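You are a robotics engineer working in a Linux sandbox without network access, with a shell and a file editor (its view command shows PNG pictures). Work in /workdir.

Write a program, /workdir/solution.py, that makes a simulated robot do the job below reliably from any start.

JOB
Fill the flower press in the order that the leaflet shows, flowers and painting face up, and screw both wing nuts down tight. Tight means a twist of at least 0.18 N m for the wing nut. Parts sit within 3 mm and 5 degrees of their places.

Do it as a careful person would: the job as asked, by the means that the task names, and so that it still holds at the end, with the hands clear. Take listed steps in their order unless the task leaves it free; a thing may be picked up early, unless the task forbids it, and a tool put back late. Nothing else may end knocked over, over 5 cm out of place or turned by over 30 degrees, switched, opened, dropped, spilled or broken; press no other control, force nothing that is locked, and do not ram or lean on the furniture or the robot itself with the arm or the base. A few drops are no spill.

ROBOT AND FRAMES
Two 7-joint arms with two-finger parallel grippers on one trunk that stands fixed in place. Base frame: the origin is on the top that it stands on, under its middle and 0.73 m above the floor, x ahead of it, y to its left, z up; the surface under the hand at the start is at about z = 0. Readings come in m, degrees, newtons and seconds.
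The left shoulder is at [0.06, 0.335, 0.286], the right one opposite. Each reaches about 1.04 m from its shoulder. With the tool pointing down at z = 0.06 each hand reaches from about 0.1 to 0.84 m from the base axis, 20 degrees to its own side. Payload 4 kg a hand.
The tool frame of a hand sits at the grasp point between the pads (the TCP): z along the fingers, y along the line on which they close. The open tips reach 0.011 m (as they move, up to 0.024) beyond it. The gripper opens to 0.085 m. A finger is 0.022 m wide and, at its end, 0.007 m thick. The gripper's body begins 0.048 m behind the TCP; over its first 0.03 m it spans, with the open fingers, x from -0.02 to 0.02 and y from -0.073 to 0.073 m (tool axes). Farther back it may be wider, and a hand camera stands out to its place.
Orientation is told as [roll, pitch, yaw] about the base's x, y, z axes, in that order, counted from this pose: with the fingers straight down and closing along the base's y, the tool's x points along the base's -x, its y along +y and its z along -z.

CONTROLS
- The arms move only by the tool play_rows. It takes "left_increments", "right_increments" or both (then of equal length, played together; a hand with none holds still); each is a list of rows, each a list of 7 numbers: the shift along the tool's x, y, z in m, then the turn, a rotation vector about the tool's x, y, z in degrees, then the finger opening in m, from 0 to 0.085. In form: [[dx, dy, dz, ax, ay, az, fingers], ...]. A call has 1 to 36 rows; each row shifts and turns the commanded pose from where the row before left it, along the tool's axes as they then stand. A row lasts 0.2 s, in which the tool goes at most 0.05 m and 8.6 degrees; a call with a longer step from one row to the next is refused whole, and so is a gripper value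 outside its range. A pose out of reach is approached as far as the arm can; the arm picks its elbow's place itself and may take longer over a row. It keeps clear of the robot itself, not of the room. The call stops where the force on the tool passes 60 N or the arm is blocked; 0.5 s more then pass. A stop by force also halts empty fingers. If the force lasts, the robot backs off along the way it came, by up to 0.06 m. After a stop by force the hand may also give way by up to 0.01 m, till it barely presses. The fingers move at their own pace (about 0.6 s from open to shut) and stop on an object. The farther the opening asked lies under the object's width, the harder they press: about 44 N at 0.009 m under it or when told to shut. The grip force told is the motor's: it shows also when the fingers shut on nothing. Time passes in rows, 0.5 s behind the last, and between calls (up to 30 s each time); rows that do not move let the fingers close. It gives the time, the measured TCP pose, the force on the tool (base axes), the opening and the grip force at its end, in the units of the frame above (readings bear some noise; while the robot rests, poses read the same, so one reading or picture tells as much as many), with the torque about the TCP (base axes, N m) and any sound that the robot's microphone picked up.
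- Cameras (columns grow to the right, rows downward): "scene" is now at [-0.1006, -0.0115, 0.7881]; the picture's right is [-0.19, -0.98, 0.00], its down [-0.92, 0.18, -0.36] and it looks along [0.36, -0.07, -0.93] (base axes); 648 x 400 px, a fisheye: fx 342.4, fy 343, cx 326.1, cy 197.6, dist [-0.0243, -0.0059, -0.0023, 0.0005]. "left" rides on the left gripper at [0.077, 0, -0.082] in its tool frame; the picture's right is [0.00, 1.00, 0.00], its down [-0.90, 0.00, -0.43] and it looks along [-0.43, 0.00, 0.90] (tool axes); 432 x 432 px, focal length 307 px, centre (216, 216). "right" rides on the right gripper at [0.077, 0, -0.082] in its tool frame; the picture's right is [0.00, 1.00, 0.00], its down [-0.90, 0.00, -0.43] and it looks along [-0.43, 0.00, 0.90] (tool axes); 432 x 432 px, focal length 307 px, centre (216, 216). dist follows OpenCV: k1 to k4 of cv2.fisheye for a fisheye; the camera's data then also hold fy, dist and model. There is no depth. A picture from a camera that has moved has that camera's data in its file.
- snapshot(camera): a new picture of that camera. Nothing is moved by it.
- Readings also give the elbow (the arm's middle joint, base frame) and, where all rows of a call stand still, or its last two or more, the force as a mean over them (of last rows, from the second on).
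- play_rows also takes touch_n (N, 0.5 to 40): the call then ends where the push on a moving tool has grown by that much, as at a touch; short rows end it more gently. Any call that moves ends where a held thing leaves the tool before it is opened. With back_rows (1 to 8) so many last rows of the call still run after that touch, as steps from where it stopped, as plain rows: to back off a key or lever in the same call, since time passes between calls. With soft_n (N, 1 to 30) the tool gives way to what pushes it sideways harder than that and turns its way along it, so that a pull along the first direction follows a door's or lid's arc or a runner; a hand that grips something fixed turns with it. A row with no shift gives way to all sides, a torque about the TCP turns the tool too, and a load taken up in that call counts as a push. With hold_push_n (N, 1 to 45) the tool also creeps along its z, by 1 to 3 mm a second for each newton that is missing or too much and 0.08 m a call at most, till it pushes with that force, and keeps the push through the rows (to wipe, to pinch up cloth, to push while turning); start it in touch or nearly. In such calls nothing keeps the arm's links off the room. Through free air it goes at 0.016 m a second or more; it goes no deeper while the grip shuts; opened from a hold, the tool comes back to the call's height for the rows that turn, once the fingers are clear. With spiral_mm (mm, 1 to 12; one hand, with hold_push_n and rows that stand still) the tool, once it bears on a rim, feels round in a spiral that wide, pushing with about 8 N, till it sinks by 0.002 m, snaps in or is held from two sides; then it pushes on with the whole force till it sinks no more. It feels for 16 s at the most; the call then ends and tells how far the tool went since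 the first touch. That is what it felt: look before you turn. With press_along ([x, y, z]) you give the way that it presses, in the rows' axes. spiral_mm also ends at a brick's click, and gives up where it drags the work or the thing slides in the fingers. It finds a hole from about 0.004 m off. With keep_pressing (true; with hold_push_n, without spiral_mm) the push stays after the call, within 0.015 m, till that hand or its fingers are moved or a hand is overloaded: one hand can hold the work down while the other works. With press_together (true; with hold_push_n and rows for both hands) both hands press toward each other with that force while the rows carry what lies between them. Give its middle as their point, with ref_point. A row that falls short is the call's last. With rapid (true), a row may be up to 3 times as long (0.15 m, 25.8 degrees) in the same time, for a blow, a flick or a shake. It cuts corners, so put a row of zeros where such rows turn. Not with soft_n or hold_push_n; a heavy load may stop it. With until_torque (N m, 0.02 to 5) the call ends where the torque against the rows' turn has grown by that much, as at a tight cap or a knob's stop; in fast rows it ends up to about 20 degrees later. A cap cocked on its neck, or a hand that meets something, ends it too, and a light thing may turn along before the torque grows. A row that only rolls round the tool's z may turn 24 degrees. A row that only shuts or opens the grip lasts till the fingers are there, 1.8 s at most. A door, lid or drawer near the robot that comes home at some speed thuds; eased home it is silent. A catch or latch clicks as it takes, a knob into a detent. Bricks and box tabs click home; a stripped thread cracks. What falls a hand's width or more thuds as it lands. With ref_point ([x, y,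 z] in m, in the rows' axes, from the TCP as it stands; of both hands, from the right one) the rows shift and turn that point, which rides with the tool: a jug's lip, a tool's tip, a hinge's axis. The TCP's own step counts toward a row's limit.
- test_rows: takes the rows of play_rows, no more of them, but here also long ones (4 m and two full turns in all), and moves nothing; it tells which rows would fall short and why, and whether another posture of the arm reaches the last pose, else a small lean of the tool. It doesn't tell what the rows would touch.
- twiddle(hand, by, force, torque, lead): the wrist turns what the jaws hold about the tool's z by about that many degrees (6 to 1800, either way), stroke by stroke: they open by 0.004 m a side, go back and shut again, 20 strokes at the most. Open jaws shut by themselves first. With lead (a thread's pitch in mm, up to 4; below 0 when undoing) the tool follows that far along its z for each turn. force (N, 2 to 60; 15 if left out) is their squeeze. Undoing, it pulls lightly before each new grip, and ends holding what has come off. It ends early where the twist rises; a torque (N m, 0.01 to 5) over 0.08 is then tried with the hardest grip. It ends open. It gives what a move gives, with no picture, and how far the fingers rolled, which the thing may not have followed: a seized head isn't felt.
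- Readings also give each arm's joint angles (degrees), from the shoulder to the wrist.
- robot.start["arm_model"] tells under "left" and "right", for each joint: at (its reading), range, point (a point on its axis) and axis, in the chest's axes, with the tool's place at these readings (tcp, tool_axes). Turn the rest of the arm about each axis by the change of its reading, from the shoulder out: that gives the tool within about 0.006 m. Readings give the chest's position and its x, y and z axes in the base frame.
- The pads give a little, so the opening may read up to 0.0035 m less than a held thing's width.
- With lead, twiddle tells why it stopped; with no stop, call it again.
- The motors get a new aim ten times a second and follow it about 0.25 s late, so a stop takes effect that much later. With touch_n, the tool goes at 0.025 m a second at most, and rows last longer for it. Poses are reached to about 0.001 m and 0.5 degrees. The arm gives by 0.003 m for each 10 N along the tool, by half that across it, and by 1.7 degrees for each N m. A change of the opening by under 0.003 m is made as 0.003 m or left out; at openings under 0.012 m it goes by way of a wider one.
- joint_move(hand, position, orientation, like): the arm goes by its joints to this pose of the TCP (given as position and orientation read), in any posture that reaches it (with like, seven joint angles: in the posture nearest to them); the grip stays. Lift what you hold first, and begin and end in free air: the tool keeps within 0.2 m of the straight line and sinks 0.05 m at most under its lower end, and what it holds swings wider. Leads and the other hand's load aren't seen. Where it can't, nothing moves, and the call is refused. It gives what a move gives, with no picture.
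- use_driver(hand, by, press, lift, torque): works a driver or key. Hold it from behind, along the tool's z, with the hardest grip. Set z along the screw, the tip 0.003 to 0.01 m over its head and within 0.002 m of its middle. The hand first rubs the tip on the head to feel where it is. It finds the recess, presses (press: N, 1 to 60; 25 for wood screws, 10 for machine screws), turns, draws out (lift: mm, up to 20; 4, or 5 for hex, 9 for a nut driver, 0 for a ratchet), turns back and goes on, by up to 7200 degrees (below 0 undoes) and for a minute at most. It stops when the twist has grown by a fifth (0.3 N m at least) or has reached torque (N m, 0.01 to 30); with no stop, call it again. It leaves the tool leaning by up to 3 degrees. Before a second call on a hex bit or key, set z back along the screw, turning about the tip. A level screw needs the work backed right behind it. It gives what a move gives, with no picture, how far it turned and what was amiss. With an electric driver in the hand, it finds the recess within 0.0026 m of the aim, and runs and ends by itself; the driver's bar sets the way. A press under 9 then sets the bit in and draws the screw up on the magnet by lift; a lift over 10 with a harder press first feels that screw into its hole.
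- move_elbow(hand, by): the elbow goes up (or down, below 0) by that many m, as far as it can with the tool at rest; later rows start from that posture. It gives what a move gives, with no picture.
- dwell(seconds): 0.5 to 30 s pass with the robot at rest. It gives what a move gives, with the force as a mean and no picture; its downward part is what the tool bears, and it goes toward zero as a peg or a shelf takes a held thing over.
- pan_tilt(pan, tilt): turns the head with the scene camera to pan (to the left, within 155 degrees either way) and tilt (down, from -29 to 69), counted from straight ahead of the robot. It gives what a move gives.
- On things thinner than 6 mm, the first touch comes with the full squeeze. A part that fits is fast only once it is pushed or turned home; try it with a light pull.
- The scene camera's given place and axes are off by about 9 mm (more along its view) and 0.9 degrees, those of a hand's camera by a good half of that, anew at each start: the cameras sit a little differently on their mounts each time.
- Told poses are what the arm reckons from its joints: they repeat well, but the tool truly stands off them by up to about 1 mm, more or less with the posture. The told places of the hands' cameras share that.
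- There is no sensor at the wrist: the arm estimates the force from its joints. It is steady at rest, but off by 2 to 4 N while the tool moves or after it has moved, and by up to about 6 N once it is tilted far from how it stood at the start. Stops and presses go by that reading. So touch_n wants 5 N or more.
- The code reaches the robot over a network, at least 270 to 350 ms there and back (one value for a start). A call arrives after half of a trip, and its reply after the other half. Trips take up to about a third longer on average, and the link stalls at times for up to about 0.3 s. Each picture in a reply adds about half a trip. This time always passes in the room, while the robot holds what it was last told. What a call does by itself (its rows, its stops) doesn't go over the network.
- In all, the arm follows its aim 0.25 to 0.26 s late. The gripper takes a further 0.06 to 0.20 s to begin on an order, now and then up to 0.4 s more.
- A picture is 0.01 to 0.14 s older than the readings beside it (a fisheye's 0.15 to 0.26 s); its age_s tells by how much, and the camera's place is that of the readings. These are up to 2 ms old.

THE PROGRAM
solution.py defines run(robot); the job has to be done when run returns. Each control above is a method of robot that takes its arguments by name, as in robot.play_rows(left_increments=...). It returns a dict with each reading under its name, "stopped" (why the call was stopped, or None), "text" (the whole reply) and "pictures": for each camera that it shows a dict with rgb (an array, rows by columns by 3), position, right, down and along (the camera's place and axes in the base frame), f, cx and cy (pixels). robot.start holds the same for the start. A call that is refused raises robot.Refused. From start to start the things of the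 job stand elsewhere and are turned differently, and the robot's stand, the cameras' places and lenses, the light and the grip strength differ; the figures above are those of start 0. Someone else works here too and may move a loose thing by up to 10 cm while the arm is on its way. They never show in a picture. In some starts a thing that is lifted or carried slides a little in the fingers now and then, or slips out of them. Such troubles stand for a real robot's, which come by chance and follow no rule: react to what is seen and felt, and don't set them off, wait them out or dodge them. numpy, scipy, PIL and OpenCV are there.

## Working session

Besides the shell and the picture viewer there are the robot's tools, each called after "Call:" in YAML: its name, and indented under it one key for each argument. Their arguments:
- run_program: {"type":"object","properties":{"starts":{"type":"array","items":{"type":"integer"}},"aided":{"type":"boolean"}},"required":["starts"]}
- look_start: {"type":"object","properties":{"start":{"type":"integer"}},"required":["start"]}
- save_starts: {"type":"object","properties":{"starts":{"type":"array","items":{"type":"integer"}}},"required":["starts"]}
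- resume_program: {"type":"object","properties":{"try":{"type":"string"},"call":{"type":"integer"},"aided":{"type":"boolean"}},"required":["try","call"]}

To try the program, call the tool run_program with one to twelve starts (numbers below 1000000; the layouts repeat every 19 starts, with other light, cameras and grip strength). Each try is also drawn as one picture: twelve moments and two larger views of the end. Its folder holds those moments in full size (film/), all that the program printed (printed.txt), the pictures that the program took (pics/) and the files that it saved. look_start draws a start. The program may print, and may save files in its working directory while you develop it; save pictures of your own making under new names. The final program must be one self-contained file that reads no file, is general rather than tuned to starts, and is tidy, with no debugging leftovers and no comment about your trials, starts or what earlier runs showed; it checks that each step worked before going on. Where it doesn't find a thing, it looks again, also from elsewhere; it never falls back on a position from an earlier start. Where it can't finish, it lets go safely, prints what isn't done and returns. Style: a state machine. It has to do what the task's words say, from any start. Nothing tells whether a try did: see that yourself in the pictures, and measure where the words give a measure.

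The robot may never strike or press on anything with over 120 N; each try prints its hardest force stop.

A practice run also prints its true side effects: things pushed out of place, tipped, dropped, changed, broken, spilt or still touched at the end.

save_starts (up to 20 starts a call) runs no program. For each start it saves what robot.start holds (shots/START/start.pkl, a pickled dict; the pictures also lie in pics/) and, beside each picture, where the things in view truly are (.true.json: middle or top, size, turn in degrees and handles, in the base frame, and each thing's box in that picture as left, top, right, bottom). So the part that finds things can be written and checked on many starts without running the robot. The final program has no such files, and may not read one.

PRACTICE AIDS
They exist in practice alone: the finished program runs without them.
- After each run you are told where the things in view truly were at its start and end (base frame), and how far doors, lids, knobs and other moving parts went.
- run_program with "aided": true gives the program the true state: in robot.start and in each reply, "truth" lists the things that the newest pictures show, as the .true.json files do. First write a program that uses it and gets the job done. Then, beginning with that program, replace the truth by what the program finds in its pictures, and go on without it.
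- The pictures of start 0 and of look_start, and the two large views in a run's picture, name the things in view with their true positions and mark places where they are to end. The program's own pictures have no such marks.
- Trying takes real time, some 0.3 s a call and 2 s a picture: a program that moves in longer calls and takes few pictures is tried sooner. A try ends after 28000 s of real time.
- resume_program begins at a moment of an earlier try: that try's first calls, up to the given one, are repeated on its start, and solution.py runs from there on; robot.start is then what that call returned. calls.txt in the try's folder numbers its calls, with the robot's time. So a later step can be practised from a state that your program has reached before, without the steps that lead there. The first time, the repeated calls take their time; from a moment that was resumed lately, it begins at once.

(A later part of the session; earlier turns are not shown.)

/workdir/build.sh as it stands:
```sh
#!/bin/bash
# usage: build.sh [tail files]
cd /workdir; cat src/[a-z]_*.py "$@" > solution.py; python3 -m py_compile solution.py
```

View /workdir/v/m.png

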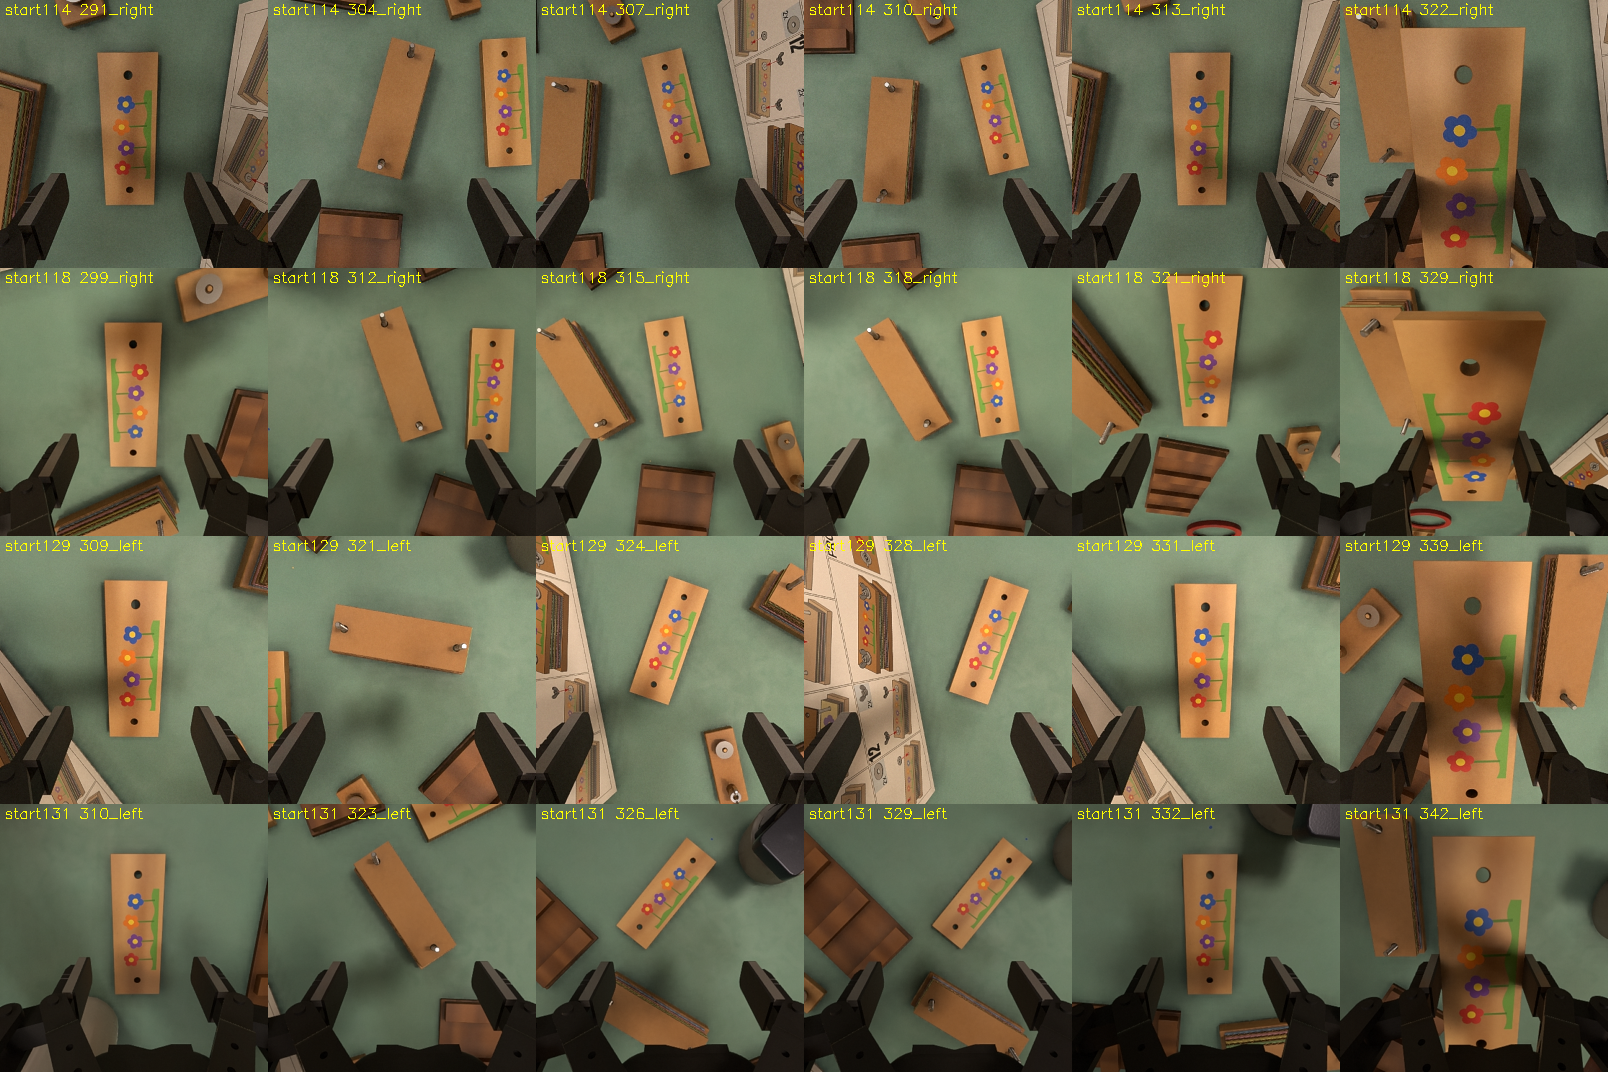

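```bash
cd /workdir && ./build.sh && mkdir -p src_056 && cp src/*.py src_056/ && python -c "import ast;ast.parse(open('solution.py').read())" && awk 'length>120' solution.py | wc -l; diff solution_055.py solution.py | grep -c '^[<>]'
```

```text
0
45
```

Call:
run_program:
  starts: [132,115,117,120,122,124,127,130,133,140,147,151]

```text
start 132: the program ran to its end; ended at 1576 s after 815 calls; force stops 0; side effects: none; picture: runs/056_start132/film.png
truly, at the start (base frame, m): flower press base middle [0.264, 0.305, 0.034], turned -131.0 degrees; daisy blotter middle [0.26, 0.546, 0.018], turned 13.0 degrees; corrugated pad middle [0.155, 0.117, 0.018], turned 11.0 degrees; fern blotter middle [0.223, 0.701, 0.018], turned 13.0 degrees; corrugated pad middle [0.17, 0.039, 0.018], turned 11.0 degrees; pansy blotter middle [0.279, 0.468, 0.018], turned 13.0 degrees; corrugated pad middle [0.186, -0.04, 0.018], turned 11.0 degrees; poppy blotter middle [0.242, 0.624, 0.018], turned 13.0 degrees; corrugated pad middle [0.201, -0.118, 0.018], turned 11.0 degrees; painted top board middle [0.399, 0.308, 0.006], turned 84.0 degrees; steel washer middle [0.427, 0.437, 0.022], turned 105.0 degrees; steel washer middle [0.343, -0.004, 0.022], turned 71.0 degrees; wing nut middle [0.411, 0.495, 0.03], turned 105.0 degrees; wing nut middle [0.323, -0.06, 0.03], turned 71.0 degrees; peg block middle [0.333, -0.032, 0.013], turned -109.0 degrees; peg block middle [0.419, 0.466, 0.013], turned -75.0 degrees
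truly, at the end (base frame, m): flower press base middle [0.252, 0.304, 0.034], turned -139.0 degrees; daisy blotter middle [0.253, 0.305, 0.017], turned 42.0 degrees; fern blotter middle [0.252, 0.304, 0.024], turned 42.0 degrees; corrugated pad middle [0.251, 0.304, 0.021], turned -138.0 degrees; painted top board middle [0.252, 0.304, 0.049], turned 42.0 degrees; steel washer middle [0.298, 0.345, 0.056], turned 111.0 degrees; steel washer middle [0.206, 0.263, 0.056], turned 22.0 degrees; wing nut middle [0.299, 0.345, 0.065], turned 109.0 degrees; wing nut middle [0.206, 0.263, 0.065], turned -164.0 degrees; picture card middle [0.348, -0.55, 0.055], turned -90.0 degrees; picture card middle [0.298, -0.55, 0.055], turned -90.0 degrees; picture card middle [0.348, -0.47, 0.055], turned -90.0 degrees; picture card middle [0.298, -0.47, 0.055], turned -90.0 degrees; drying rest middle [0.251, 0.585, 0.008], turned -77.0 degrees; zoetrope foot middle [0.263, -0.7, 0.041], turned -90.0 degrees; card rack middle [0.323, -0.51, 0.015], turned -90.0 degrees
take: a finger has met something beside the top board
The press is filled and both wing nuts are tight.

start 115: the program ran to its end; ended at 1597 s after 819 calls; force stops 0; side effects: none; picture: runs/056_start115/film.png
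truly, at the start (base frame, m): flower press base middle [0.209, 0.277, 0.034], turned -157.0 degrees; daisy blotter middle [0.26, 0.472, 0.018], turned 14.0 degrees; corrugated pad middle [0.241, 0.071, 0.018], turned -18.0 degrees; corrugated pad middle [0.216, -0.005, 0.018], turned -18.0 degrees; pansy blotter middle [0.28, 0.395, 0.018], turned 14.0 degrees; corrugated pad middle [0.192, -0.081, 0.018], turned -18.0 degrees; poppy blotter middle [0.24, 0.55, 0.018], turned 14.0 degrees; corrugated pad middle [0.168, -0.157, 0.018], turned -18.0 degrees; painted top board middle [0.426, 0.205, 0.006], turned 98.0 degrees; steel washer middle [0.451, 0.398, 0.022], turned 88.0 degrees; steel washer middle [0.44, -0.032, 0.022], turned 67.0 degrees; wing nut middle [0.454, 0.458, 0.03], turned 88.0 degrees; wing nut middle [0.417, -0.088, 0.03], turned 67.0 degrees; peg block middle [0.453, 0.428, 0.013], turned -92.0 degrees; peg block middle [0.428, -0.06, 0.013], turned -113.0 degrees; drying rest middle [0.25, 0.511, 0.008], turned -76.0 degrees
truly, at the end (base frame, m): flower press base middle [0.211, 0.279, 0.034], turned -157.0 degrees; daisy blotter middle [0.211, 0.278, 0.017], turned 23.0 degrees; fern blotter middle [0.211, 0.278, 0.024], turned 22.0 degrees; painted top board middle [0.21, 0.279, 0.049], turned 23.0 degrees; steel washer middle [0.268, 0.302, 0.056], turned 117.0 degrees; wing nut middle [0.268, 0.303, 0.065], turned -120.0 degrees; picture card middle [0.348, -0.6, 0.055], turned -90.0 degrees; picture card middle [0.398, -0.6, 0.055], turned -90.0 degrees; picture card middle [0.348, -0.52, 0.055], turned -90.0 degrees; picture card middle [0.398, -0.52, 0.055], turned -90.0 degrees; card rack middle [0.373, -0.56, 0.015],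 turned -90.0 degrees; spindle knob middle [0.263, -0.54, 0.012], turned 90.0 degrees; zoetrope foot middle [0.313, -0.75, 0.041], turned -90.0 degrees; drying rest middle [0.25, 0.511, 0.008], turned -76.0 degrees; peg block middle [0.453, 0.428, 0.013], turned -92.0 degrees; picture card middle [0.348, -0.9, 0.055], turned -90.0 degrees
The press is filled and both wing nuts are tight.

start 117: the program ran to its end; ended at 1768 s after 933 calls; force stops 0; side effects: none; picture: runs/056_start117/film.png
truly, at the start (base frame, m): flower press base middle [0.2, 0.195, 0.034], turned 128.0 degrees; daisy blotter middle [0.266, 0.425, 0.018], turned -7.0 degrees; corrugated pad middle [0.268, -0.032, 0.018], turned -15.0 degrees; fern blotter middle [0.284, 0.584, 0.018], turned -7.0 degrees; corrugated pad middle [0.247, -0.11, 0.018], turned -15.0 degrees; pansy blotter middle [0.256, 0.345, 0.018], turned -7.0 degrees; corrugated pad middle [0.226, -0.187, 0.018], turned -15.0 degrees; poppy blotter middle [0.275, 0.504, 0.018], turned -7.0 degrees; corrugated pad middle [0.206, -0.264, 0.018], turned -15.0 degrees; painted top board middle [0.382, 0.15, 0.006], turned -47.0 degrees; steel washer middle [0.424, 0.371, 0.022], turned 100.0 degrees; steel washer middle [0.422, -0.027, 0.022], turned 106.0 degrees; wing nut middle [0.413, 0.43, 0.03], turned 100.0 degrees; wing nut middle [0.439, -0.084, 0.03], turned 106.0 degrees; peg block middle [0.431, -0.056, 0.013], turned -74.0 degrees; leaflet middle [0.585, 0.224, 0.133], turned -90.0 degrees
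truly, at the end (base frame, m): flower press base middle [0.2, 0.196, 0.034], turned 127.0 degrees; daisy blotter middle [0.2, 0.196, 0.017], turned -53.0 degrees; corrugated pad middle [0.2, 0.196, 0.021], turned 128.0 degrees; corrugated pad middle [0.199, 0.196, 0.035], turned -53.0 degrees; painted top board middle [0.2, 0.196, 0.049], turned -52.0 degrees; steel washer middle [0.237, 0.146, 0.056], turned 73.0 degrees; wing nut middle [0.237, 0.147, 0.066], turned -173.0 degrees; picture card middle [0.348, -0.65, 0.055], turned -90.0 degrees; picture card middle [0.298, -0.65, 0.055], turned -90.0 degrees; picture card middle [0.348, -0.57, 0.055], turned -90.0 degrees; picture card middle [0.298, -0.57, 0.055], turned -90.0 degrees; card rack middle [0.323, -0.61, 0.015], turned -90.0 degrees; spindle knob middle [0.213, -0.59, 0.012], turned 90.0 degrees; drying rest middle [0.27, 0.465, 0.008], turned -97.0 degrees; zoetrope foot middle [0.263, -0.8, 0.041], turned -90.0 degrees; rim ring middle [0.313, -0.425, 0.007], turned -90.0 degrees
calibrate_cameras: the left camera's views don't agree
find_part: the fern blotter isn't found
The press is filled and both wing nuts are tight.

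start 120: the program ran to its end; ended at 1575 s after 801 calls; force stops 0; side effects: none; picture: runs/056_start120/film.png
truly, at the start (base frame, m): flower press base middle [0.228, -0.224, 0.034], turned -15.0 degrees; daisy blotter middle [0.19, 0.049, 0.018], turned 0.0 degrees; corrugated pad middle [0.303, -0.345, 0.018], turned 4.0 degrees; fern blotter middle [0.189, 0.209, 0.018], turned 0.0 degrees; corrugated pad middle [0.309, -0.425, 0.018], turned 4.0 degrees; pansy blotter middle [0.19, -0.031, 0.018], turned 0.0 degrees; corrugated pad middle [0.314, -0.505, 0.018], turned 4.0 degrees; poppy blotter middle [0.19, 0.129, 0.018], turned 0.0 degrees; corrugated pad middle [0.32, -0.585, 0.018], turned 4.0 degrees; painted top board middle [0.412, -0.105, 0.006], turned 139.0 degrees; steel washer middle [0.47, 0.009, 0.022], turned 89.0 degrees; wing nut middle [0.471, 0.069, 0.03], turned 89.0 degrees; wing nut middle [0.469, -0.363, 0.03], turned 95.0 degrees; leaflet middle [0.627, -0.144, 0.133], turned -90.0 degrees; drying rest middle [0.311, -0.465, 0.008], turned -86.0 degrees; peg block middle [0.47, 0.039, 0.013], turned -91.0 degrees
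truly, at the end (base frame, m): flower press base middle [0.225, -0.222, 0.034], turned -26.0 degrees; daisy blotter middle [0.226, -0.222, 0.017], turned 153.0 degrees; fern blotter middle [0.225, -0.22, 0.024], turned 155.0 degrees; corrugated pad middle [0.226, -0.223, 0.035], turned -26.0 degrees; corrugated pad middle [0.224, -0.221, 0.028], turned -25.0 degrees; corrugated pad middle [0.226, -0.222, 0.021], turned 154.0 degrees; painted top board middle [0.226, -0.222, 0.049], turned 155.0 degrees; steel washer middle [0.281, -0.249, 0.056], turned 122.0 degrees; wing nut middle [0.281, -0.249, 0.065], turned -79.0 degrees; teal painting smock middle [0.499, 0.683, 0.024], its own corners (two of the hem, then the upper outer ends) [[0.512, 0.779, 0.005], [0.587, 0.597, 0.003], [0.523, 0.64, 0.008], [0.444, 0.677, 0.003]], the middle of its top edge [0.565, 0.707, 0.001], 20% lying open; drying rest middle [0.311, -0.465, 0.008], turned -86.0 degrees; rim ring middle [0.363, -0.775, 0.007], turned -90.0 degrees; picture card middle [0.348, -0.92, 0.055], turned -90.0 degrees; picture card middle [0.398, -0.92, 0.055], turned -90.0 degrees; peg block middle [0.466, -0.333, 0.013], turned -85.0 degrees; card rack middle [0.373, -0.96, 0.015], turned -90.0 degrees
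inspect_nut: the press isn't where it was
The press is filled and both wing nuts are tight.

start 122: the program ran to its end; ended at 1553 s after 786 calls; force stops 0; side effects: none; picture: runs/056_start122/film.png
truly, at the start (base frame, m): flower press base middle [0.279, -0.013, 0.034], turned 10.0 degrees; daisy blotter middle [0.27, 0.2, 0.018], turned 5.0 degrees; corrugated pad middle [0.32, -0.254, 0.018], turned -3.0 degrees; fern blotter middle [0.256, 0.359, 0.018], turned 5.0 degrees; corrugated pad middle [0.316, -0.334, 0.018], turned -3.0 degrees; pansy blotter middle [0.277, 0.12, 0.018], turned 5.0 degrees; corrugated pad middle [0.311, -0.414, 0.018], turned -3.0 degrees; poppy blotter middle [0.263, 0.28, 0.018], turned 5.0 degrees; corrugated pad middle [0.306, -0.494, 0.018], turned -3.0 degrees; painted top board middle [0.435, -0.064, 0.006], turned 97.0 degrees; steel washer middle [0.435, 0.166, 0.022], turned 109.0 degrees; steel washer middle [0.481, -0.262, 0.022], turned 72.0 degrees; wing nut middle [0.416, 0.223, 0.03], turned 109.0 degrees; wing nut middle [0.463, -0.319, 0.03], turned 72.0 degrees; leaflet middle [0.596, 0.022, 0.133], turned -88.0 degrees; peg block middle [0.472, -0.291, 0.013], turned -108.0 degrees
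truly, at the end (base frame, m): flower press base middle [0.283, -0.011, 0.034], turned 3.0 degrees; painted top board middle [0.282, -0.011, 0.049], turned -176.0 degrees; steel washer middle [0.344, -0.007, 0.056], turned 89.0 degrees; wing nut middle [0.344, -0.007, 0.065], turned -168.0 degrees; rim ring middle [0.363, -0.675, 0.007], turned -90.0 degrees; picture card middle [0.348, -0.82, 0.055], turned -90.0 degrees; picture card middle [0.398, -0.82, 0.055], turned -90.0 degrees; teal painting smock middle [0.499, 0.783, 0.024], its own corners (two of the hem, then the upper outer ends) [[0.512, 0.879, 0.005], [0.587, 0.697, 0.003], [0.523, 0.74, 0.008], [0.444, 0.778, 0.003]], the middle of its top edge [0.564, 0.807, 0.001], 20% lying open; picture card middle [0.348, -0.9, 0.055], turned -90.0 degrees; card rack middle [0.373, -0.86, 0.015], turned -90.0 degrees; drying rest middle [0.313, -0.374, 0.008], turned -93.0 degrees; picture card middle [0.398, -0.9, 0.055], turned -90.0 degrees; peg block middle [0.473, -0.292, 0.013], turned -108.0 degrees
The press is filled and both wing nuts are tight.

start 124: the program ran to its end; ended at 1642 s after 870 calls; force stops 0; side effects: none; picture: runs/056_start124/film.png
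truly, at the start (base frame, m): flower press base middle [0.178, 0.185, 0.034], turned 152.0 degrees; daisy blotter middle [0.239, 0.457, 0.018], turned -15.0 degrees; corrugated pad middle [0.252, 0.044, 0.018], turned -24.0 degrees; fern blotter middle [0.281, 0.611, 0.018], turned -15.0 degrees; corrugated pad middle [0.219, -0.029, 0.018], turned -24.0 degrees; pansy blotter middle [0.218, 0.38, 0.018], turned -15.0 degrees; corrugated pad middle [0.186, -0.102, 0.018], turned -24.0 degrees; poppy blotter middle [0.26, 0.534, 0.018], turned -15.0 degrees; corrugated pad middle [0.154, -0.175, 0.018], turned -24.0 degrees; painted top board middle [0.393, 0.232, 0.006], turned 22.0 degrees; steel washer middle [0.412, 0.457, 0.022], turned 92.0 degrees; steel washer middle [0.387, 0.022, 0.022], turned 77.0 degrees; wing nut middle [0.41, 0.517, 0.03], turned 92.0 degrees; wing nut middle [0.373, -0.036, 0.03], turned 77.0 degrees; peg block middle [0.38, -0.007, 0.013], turned -103.0 degrees; peg block middle [0.411, 0.487, 0.013], turned -88.0 degrees
truly, at the end (base frame, m): flower press base middle [0.18, 0.185, 0.034], turned 152.0 degrees; daisy blotter middle [0.179, 0.186, 0.017], turned -29.0 degrees; corrugated pad middle [0.179, 0.185, 0.021], turned -29.0 degrees; painted top board middle [0.179, 0.186, 0.049], turned -28.0 degrees; steel washer middle [0.234, 0.155, 0.056], turned 58.0 degrees; wing nut middle [0.234, 0.156, 0.066], turned -152.0 degrees; picture card middle [0.348, -0.6, 0.055], turned -90.0 degrees; picture card middle [0.398, -0.6, 0.055], turned -90.0 degrees; picture card middle [0.348, -0.52, 0.055], turned -90.0 degrees; picture card middle [0.398, -0.52, 0.055], turned -90.0 degrees; card rack middle [0.373, -0.56,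 0.015], turned -90.0 degrees; spindle knob middle [0.263, -0.54, 0.012], turned 90.0 degrees; zoetrope foot middle [0.313, -0.75, 0.041], turned -90.0 degrees; drying rest middle [0.25, 0.496, 0.008], turned -105.0 degrees; peg block middle [0.412, 0.487, 0.013], turned -88.0 degrees; picture card middle [0.348, -0.9, 0.055], turned -90.0 degrees
The press is filled and both wing nuts are tight.

start 127: the program ran to its end; ended at 1553 s after 793 calls; force stops 0; side effects: none; picture: runs/056_start127/film.png
truly, at the start (base frame, m): flower press base middle [0.395, -0.015, 0.034], turned 155.0 degrees; daisy blotter middle [0.317, 0.178, 0.018], turned 0.0 degrees; corrugated pad middle [0.29, -0.226, 0.018], turned 1.0 degrees; fern blotter middle [0.316, 0.338, 0.018], turned 0.0 degrees; corrugated pad middle [0.291, -0.306, 0.018], turned 1.0 degrees; pansy blotter middle [0.318, 0.098, 0.018], turned 0.0 degrees; corrugated pad middle [0.292, -0.386, 0.018], turned 1.0 degrees; poppy blotter middle [0.317, 0.258, 0.018], turned 0.0 degrees; corrugated pad middle [0.294, -0.466, 0.018], turned 1.0 degrees; painted top board middle [0.205, -0.096, 0.006], turned -123.0 degrees; steel washer middle [0.463, 0.111, 0.022], turned 103.0 degrees; steel washer middle [0.414, -0.146, 0.022], turned 85.0 degrees; wing nut middle [0.45, 0.169, 0.03], turned 103.0 degrees; wing nut middle [0.408, -0.206, 0.03], turned 85.0 degrees; peg block middle [0.411, -0.176, 0.013], turned -95.0 degrees; peg block middle [0.457, 0.14, 0.013], turned -77.0 degrees
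truly, at the end (base frame, m): flower press base middle [0.397, -0.017, 0.034], turned 145.0 degrees; daisy blotter middle [0.397, -0.017, 0.017], turned 144.0 degrees; corrugated pad middle [0.397, -0.017, 0.035], turned -35.0 degrees; corrugated pad middle [0.397, -0.017, 0.028], turned -35.0 degrees; corrugated pad middle [0.398, -0.018, 0.021], turned 144.0 degrees; painted top board middle [0.398, -0.017, 0.049], turned 145.0 degrees; steel washer middle [0.447, -0.053, 0.056], turned 136.0 degrees; wing nut middle [0.447, -0.053, 0.065], turned -120.0 degrees; rim ring middle [0.363, -0.675, 0.007], turned -90.0 degrees; picture card middle [0.348, -0.82, 0.055], turned -90.0 degrees; picture card middle [0.398, -0.82, 0.055], turned -90.0 degrees; teal painting smock middle [0.499, 0.783, 0.024], its own corners (two of the hem, then the upper outer ends) [[0.512, 0.879, 0.005], [0.587, 0.697, 0.003], [0.523, 0.74, 0.008], [0.444, 0.777, 0.003]], the middle of its top edge [0.565, 0.807, 0.001], 20% lying open; picture card middle [0.348, -0.9, 0.055], turned -90.0 degrees; card rack middle [0.373, -0.86, 0.015], turned -90.0 degrees; picture card middle [0.398, -0.9, 0.055], turned -90.0 degrees; drying rest middle [0.292, -0.346, 0.008], turned -89.0 degrees
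The press is filled and both wing nuts are tight.

start 130: the program ran to its end; ended at 1593 s after 827 calls; force stops 0; side effects: none; picture: runs/056_start130/film.png
truly, at the start (base frame, m): flower press base middle [0.211, 0.244, 0.034], turned -157.0 degrees; daisy blotter middle [0.234, 0.438, 0.018], turned 3.0 degrees; corrugated pad middle [0.145, -0.016, 0.018], turned 25.0 degrees; fern blotter middle [0.224, 0.597, 0.018], turned 3.0 degrees; corrugated pad middle [0.179, -0.089, 0.018], turned 25.0 degrees; pansy blotter middle [0.238, 0.358, 0.018], turned 3.0 degrees; corrugated pad middle [0.213, -0.161, 0.018], turned 25.0 degrees; poppy blotter middle [0.229, 0.518, 0.018], turned 3.0 degrees; corrugated pad middle [0.247, -0.234, 0.018], turned 25.0 degrees; painted top board middle [0.401, 0.162, 0.006], turned 104.0 degrees; steel washer middle [0.4, 0.405, 0.022], turned 52.0 degrees; steel washer middle [0.467, 0.007, 0.022], turned 68.0 degrees; wing nut middle [0.437, 0.452, 0.03], turned 52.0 degrees; wing nut middle [0.445, -0.048, 0.03], turned 68.0 degrees; peg block middle [0.456, -0.02, 0.013], turned -112.0 degrees; peg block middle [0.418, 0.428, 0.013], turned -128.0 degrees
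truly, at the end (base frame, m): flower press base middle [0.214, 0.246, 0.034], turned -158.0 degrees; daisy blotter middle [0.214, 0.246, 0.017], turned 22.0 degrees; fern blotter middle [0.214, 0.246, 0.024], turned 22.0 degrees; corrugated pad middle [0.213, 0.246, 0.021], turned -158.0 degrees; painted top board middle [0.213, 0.246, 0.049], turned 23.0 degrees; steel washer middle [0.272, 0.269, 0.056], turned 74.0 degrees; wing nut middle [0.272, 0.27, 0.065], turned -146.0 degrees; picture card middle [0.348, -0.65, 0.055], turned -90.0 degrees; picture card middle [0.348, -0.57, 0.055], turned -90.0 degrees; picture card middle [0.398, -0.65, 0.055], turned -90.0 degrees; picture card middle [0.398, -0.57, 0.055], turned -90.0 degrees; card rack middle [0.373, -0.61, 0.015], turned -90.0 degrees; spindle knob middle [0.263, -0.59, 0.012], turned 90.0 degrees; drying rest middle [0.231, 0.478, 0.008], turned -87.0 degrees; zoetrope foot middle [0.313, -0.8, 0.041], turned -90.0 degrees; rim ring middle [0.363, -0.425, 0.007], turned -90.0 degrees
The press is filled and both wing nuts are tight.

start 133: the program ran to its end; ended at 1606 s after 816 calls; force stops 0; side effects: none; picture: runs/056_start133/film.png
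truly, at the start (base frame, m): flower press base middle [0.294, -0.053, 0.034], turned 75.0 degrees; daisy blotter middle [0.222, 0.18, 0.018], turned -10.0 degrees; corrugated pad middle [0.246, -0.199, 0.018], turned -5.0 degrees; fern blotter middle [0.249, 0.337, 0.018], turned -10.0 degrees; corrugated pad middle [0.239, -0.279, 0.018], turned -5.0 degrees; pansy blotter middle [0.208, 0.101, 0.018], turned -10.0 degrees; corrugated pad middle [0.232, -0.358, 0.018], turned -5.0 degrees; poppy blotter middle [0.235, 0.258, 0.018], turned -10.0 degrees; corrugated pad middle [0.225, -0.438, 0.018], turned -5.0 degrees; painted top board middle [0.425, -0.031, 0.006], turned 93.0 degrees; steel washer middle [0.377, 0.096, 0.022], turned 107.0 degrees; steel washer middle [0.362, -0.328, 0.022], turned 124.0 degrees; wing nut middle [0.359, 0.153, 0.03], turned 107.0 degrees; wing nut middle [0.395, -0.378, 0.03], turned 124.0 degrees; leaflet middle [0.62, -0.113, 0.133], turned -88.0 degrees; peg block middle [0.379, -0.353, 0.013], turned -56.0 degrees
truly, at the end (base frame, m): flower press base middle [0.295, -0.053, 0.034], turned 75.0 degrees; painted top board middle [0.294, -0.053, 0.049], turned 76.0 degrees; steel washer middle [0.311, 0.007, 0.056], turned 37.0 degrees; steel washer middle [0.279, -0.113, 0.056], turned 113.0 degrees; wing nut middle [0.311, 0.007, 0.065], turned -179.0 degrees; wing nut middle [0.279, -0.113, 0.066], turned -100.0 degrees; rim ring middle [0.363, -0.675, 0.007], turned -90.0 degrees; picture card middle [0.348, -0.82, 0.055], turned -90.0 degrees; picture card middle [0.398, -0.82, 0.055], turned -90.0 degrees; teal painting smock middle [0.499, 0.783, 0.024], its own corners (two of the hem, then the upper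 outer ends) [[0.512, 0.879, 0.005], [0.587, 0.697, 0.003], [0.523, 0.74, 0.008], [0.444, 0.778, 0.003]], the middle of its top edge [0.564, 0.807, 0.001], 20% lying open; spindle knob middle [0.263, -0.84, 0.012], turned 90.0 degrees; picture card middle [0.348, -0.9, 0.055], turned -90.0 degrees; card rack middle [0.373, -0.86, 0.015], turned -90.0 degrees; picture card middle [0.398, -0.9, 0.055], turned -90.0 degrees; peg block middle [0.379, -0.353, 0.013], turned -56.0 degrees; drying rest middle [0.235, -0.318, 0.008], turned -95.0 degrees
The press is filled and both wing nuts are tight.

start 140: the program ran to its end; ended at 1566 s after 791 calls; force stops 0; side effects: none; picture: runs/056_start140/film.png
truly, at the start (base frame, m): flower press base middle [0.238, 0.062, 0.034], turned -108.0 degrees; daisy blotter middle [0.281, 0.291, 0.018], turned -11.0 degrees; corrugated pad middle [0.183, -0.121, 0.018], turned 8.0 degrees; fern blotter middle [0.31, 0.449, 0.018], turned -11.0 degrees; corrugated pad middle [0.193, -0.2, 0.018], turned 8.0 degrees; pansy blotter middle [0.266, 0.213, 0.018], turned -11.0 degrees; corrugated pad middle [0.204, -0.28, 0.018], turned 8.0 degrees; poppy blotter middle [0.295, 0.37, 0.018], turned -11.0 degrees; corrugated pad middle [0.215, -0.359, 0.018], turned 8.0 degrees; painted top board middle [0.406, 0.024, 0.006], turned -75.0 degrees; steel washer middle [0.428, 0.159, 0.022], turned 81.0 degrees; steel washer middle [0.449, -0.119, 0.022], turned 90.0 degrees; wing nut middle [0.436, 0.218, 0.03], turned 81.0 degrees; wing nut middle [0.449, -0.179, 0.03], turned 90.0 degrees; leaflet middle [0.617, 0.005, 0.133], turned -96.0 degrees; peg block middle [0.449, -0.149, 0.013], turned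 -90.0 degrees
truly, at the end (base frame, m): flower press base middle [0.233, 0.059, 0.034], turned -114.0 degrees; daisy blotter middle [0.234, 0.059, 0.017], turned -114.0 degrees; fern blotter middle [0.234, 0.059, 0.024], turned -114.0 degrees; painted top board middle [0.234, 0.059, 0.049], turned -113.0 degrees; steel washer middle [0.209, 0.002, 0.056], turned 53.0 degrees; wing nut middle [0.209, 0.002, 0.065], turned 173.0 degrees; picture card middle [0.348, -0.72, 0.055], turned -90.0 degrees; picture card middle [0.398, -0.72, 0.055], turned -90.0 degrees; rim ring middle [0.363, -0.575, 0.007], turned -90.0 degrees; picture card middle [0.348, -0.8, 0.055], turned -90.0 degrees; spindle knob middle [0.263, -0.74, 0.012], turned 90.0 degrees; picture card middle [0.398, -0.8, 0.055], turned -90.0 degrees; card rack middle [0.373, -0.76, 0.015], turned -90.0 degrees; drying rest middle [0.288, 0.331, 0.008], turned -101.0 degrees; teal painting smock middle [0.499, 0.883, 0.024], its own corners (two of the hem, then the upper outer ends) [[0.512, 0.979, 0.005], [0.587, 0.797, 0.003], [0.523, 0.84, 0.008], [0.444, 0.878, 0.003]], the middle of its top edge [0.564, 0.907, 0.001], 20% lying open; zoetrope foot middle [0.313, -0.95, 0.041], turned -90.0 degrees
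The press is filled and both wing nuts are tight.

start 147: the program ran to its end; ended at 1694 s after 845 calls; force stops 0; side effects: none; picture: runs/056_start147/film.png
truly, at the start (base frame, m): flower press base middle [0.177, -0.181, 0.034], turned 170.0 degrees; daisy blotter middle [0.203, 0.093, 0.018], turned -22.0 degrees; corrugated pad middle [0.307, -0.349, 0.018], turned -4.0 degrees; fern blotter middle [0.262, 0.241, 0.018], turned -22.0 degrees; corrugated pad middle [0.301, -0.428, 0.018], turned -4.0 degrees; pansy blotter middle [0.173, 0.019, 0.018], turned -22.0 degrees; corrugated pad middle [0.295, -0.508, 0.018], turned -4.0 degrees; poppy blotter middle [0.232, 0.167, 0.018], turned -22.0 degrees; corrugated pad middle [0.289, -0.588, 0.018], turned -4.0 degrees; painted top board middle [0.417, -0.126, 0.006], turned -14.0 degrees; steel washer middle [0.492, 0.02, 0.022], turned 64.0 degrees; steel washer middle [0.446, -0.248, 0.022], turned 91.0 degrees; wing nut middle [0.518, 0.074, 0.03], turned 64.0 degrees; wing nut middle [0.447, -0.308, 0.03], turned 91.0 degrees; drying rest middle [0.298, -0.468, 0.008], turned -94.0 degrees; peg block middle [0.505, 0.047, 0.013], turned -116.0 degrees
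truly, at the end (base frame, m): flower press base middle [0.176, -0.182, 0.034], turned 169.0 degrees; painted top board middle [0.176, -0.182, 0.049], turned 170.0 degrees; steel washer middle [0.237, -0.194, 0.056], turned 88.0 degrees; steel washer middle [0.115, -0.171, 0.056], turned -19.0 degrees; wing nut middle [0.237, -0.194, 0.065], turned 151.0 degrees; wing nut middle [0.115, -0.171, 0.065], turned 116.0 degrees; teal painting smock middle [0.499, 0.683, 0.024], its own corners (two of the hem, then the upper outer ends) [[0.512, 0.779, 0.005], [0.587, 0.597, 0.003], [0.523, 0.64, 0.008], [0.444, 0.678, 0.003]], the middle of its top edge [0.564, 0.707, 0.001], 20% lying open; rim ring middle [0.363, -0.775, 0.007], turned -90.0 degrees; drying rest middle [0.298, -0.468, 0.008], turned -94.0 degrees; picture card middle [0.348, -0.92, 0.055], turned -90.0 degrees; picture card middle [0.398, -0.92, 0.055], turned -90.0 degrees; spindle knob middle [0.263, -0.94, 0.012], turned 90.0 degrees; card rack middle [0.373, -0.96, 0.015], turned -90.0 degrees; picture card middle [0.348, -1.0, 0.055], turned -90.0 degrees; picture card middle [0.398, -1.0, 0.055], turned -90.0 degrees; peg block middle [0.447, -0.278, 0.013], turned -88.0 degrees
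carry: the left arm doesn't reach its goal
thread: the corrugated pad has met a bolt's tip
inspect_nut: the press isn't where it was
plan_turning: no arm can turn the nut
The press is filled and both wing nuts are tight.

start 151: the program ran to its end; ended at 1951 s after 920 calls; force stops 0; side effects: none; picture: runs/056_start151/film.png
truly, at the start (base frame, m): flower press base middle [0.264, 0.305, 0.034], turned -131.0 degrees; daisy blotter middle [0.261, 0.546, 0.018], turned 13.0 degrees; corrugated pad middle [0.155, 0.117, 0.018], turned 11.0 degrees; fern blotter middle [0.223, 0.701, 0.018], turned 13.0 degrees; corrugated pad middle [0.17, 0.039, 0.018], turned 11.0 degrees; pansy blotter middle [0.279, 0.468, 0.018], turned 13.0 degrees; corrugated pad middle [0.186, -0.04, 0.018], turned 11.0 degrees; poppy blotter middle [0.242, 0.624, 0.018], turned 13.0 degrees; corrugated pad middle [0.201, -0.118, 0.018], turned 11.0 degrees; painted top board middle [0.399, 0.308, 0.006], turned 84.0 degrees; steel washer middle [0.427, 0.437, 0.022], turned 105.0 degrees; steel washer middle [0.343, -0.004, 0.022], turned 71.0 degrees; wing nut middle [0.411, 0.495, 0.03], turned 105.0 degrees; wing nut middle [0.323, -0.061, 0.03], turned 71.0 degrees; peg block middle [0.333, -0.032, 0.013], turned -109.0 degrees; peg block middle [0.419, 0.466, 0.013], turned -75.0 degrees
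truly, at the end (base frame, m): flower press base middle [0.27, 0.312, 0.034], turned -148.0 degrees; daisy blotter middle [0.271, 0.312, 0.017], turned 32.0 degrees; fern blotter middle [0.271, 0.313, 0.024], turned 32.0 degrees; painted top board middle [0.27, 0.312, 0.049], turned 33.0 degrees; steel washer middle [0.322, 0.345, 0.056], turned 100.0 degrees; steel washer middle [0.218, 0.278, 0.056], turned 7.0 degrees; wing nut middle [0.323, 0.345, 0.065], turned 101.0 degrees; wing nut middle [0.218, 0.279, 0.065], turned 179.0 degrees; picture card middle [0.348, -0.55, 0.055], turned -90.0 degrees; picture card middle [0.298, -0.55, 0.055], turned -90.0 degrees; picture card middle [0.348, -0.47, 0.055], turned -90.0 degrees; picture card middle [0.298, -0.47, 0.055], turned -90.0 degrees; drying rest middle [0.251, 0.585, 0.008], turned -77.0 degrees; zoetrope foot middle [0.263, -0.7, 0.041], turned -90.0 degrees; card rack middle [0.323, -0.51, 0.015], turned -90.0 degrees; spindle knob middle [0.213, -0.49, 0.012], turned 90.0 degrees
inspect_nut: the press isn't where it was
inspect_nut: the press isn't where it was
inspect_nut: the press isn't where it was
inspect_nut: the press isn't where it was
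inspect_nut: the press isn't where it was
inspect_nut: the press isn't where it was
The press is filled and both wing nuts are tight.
```

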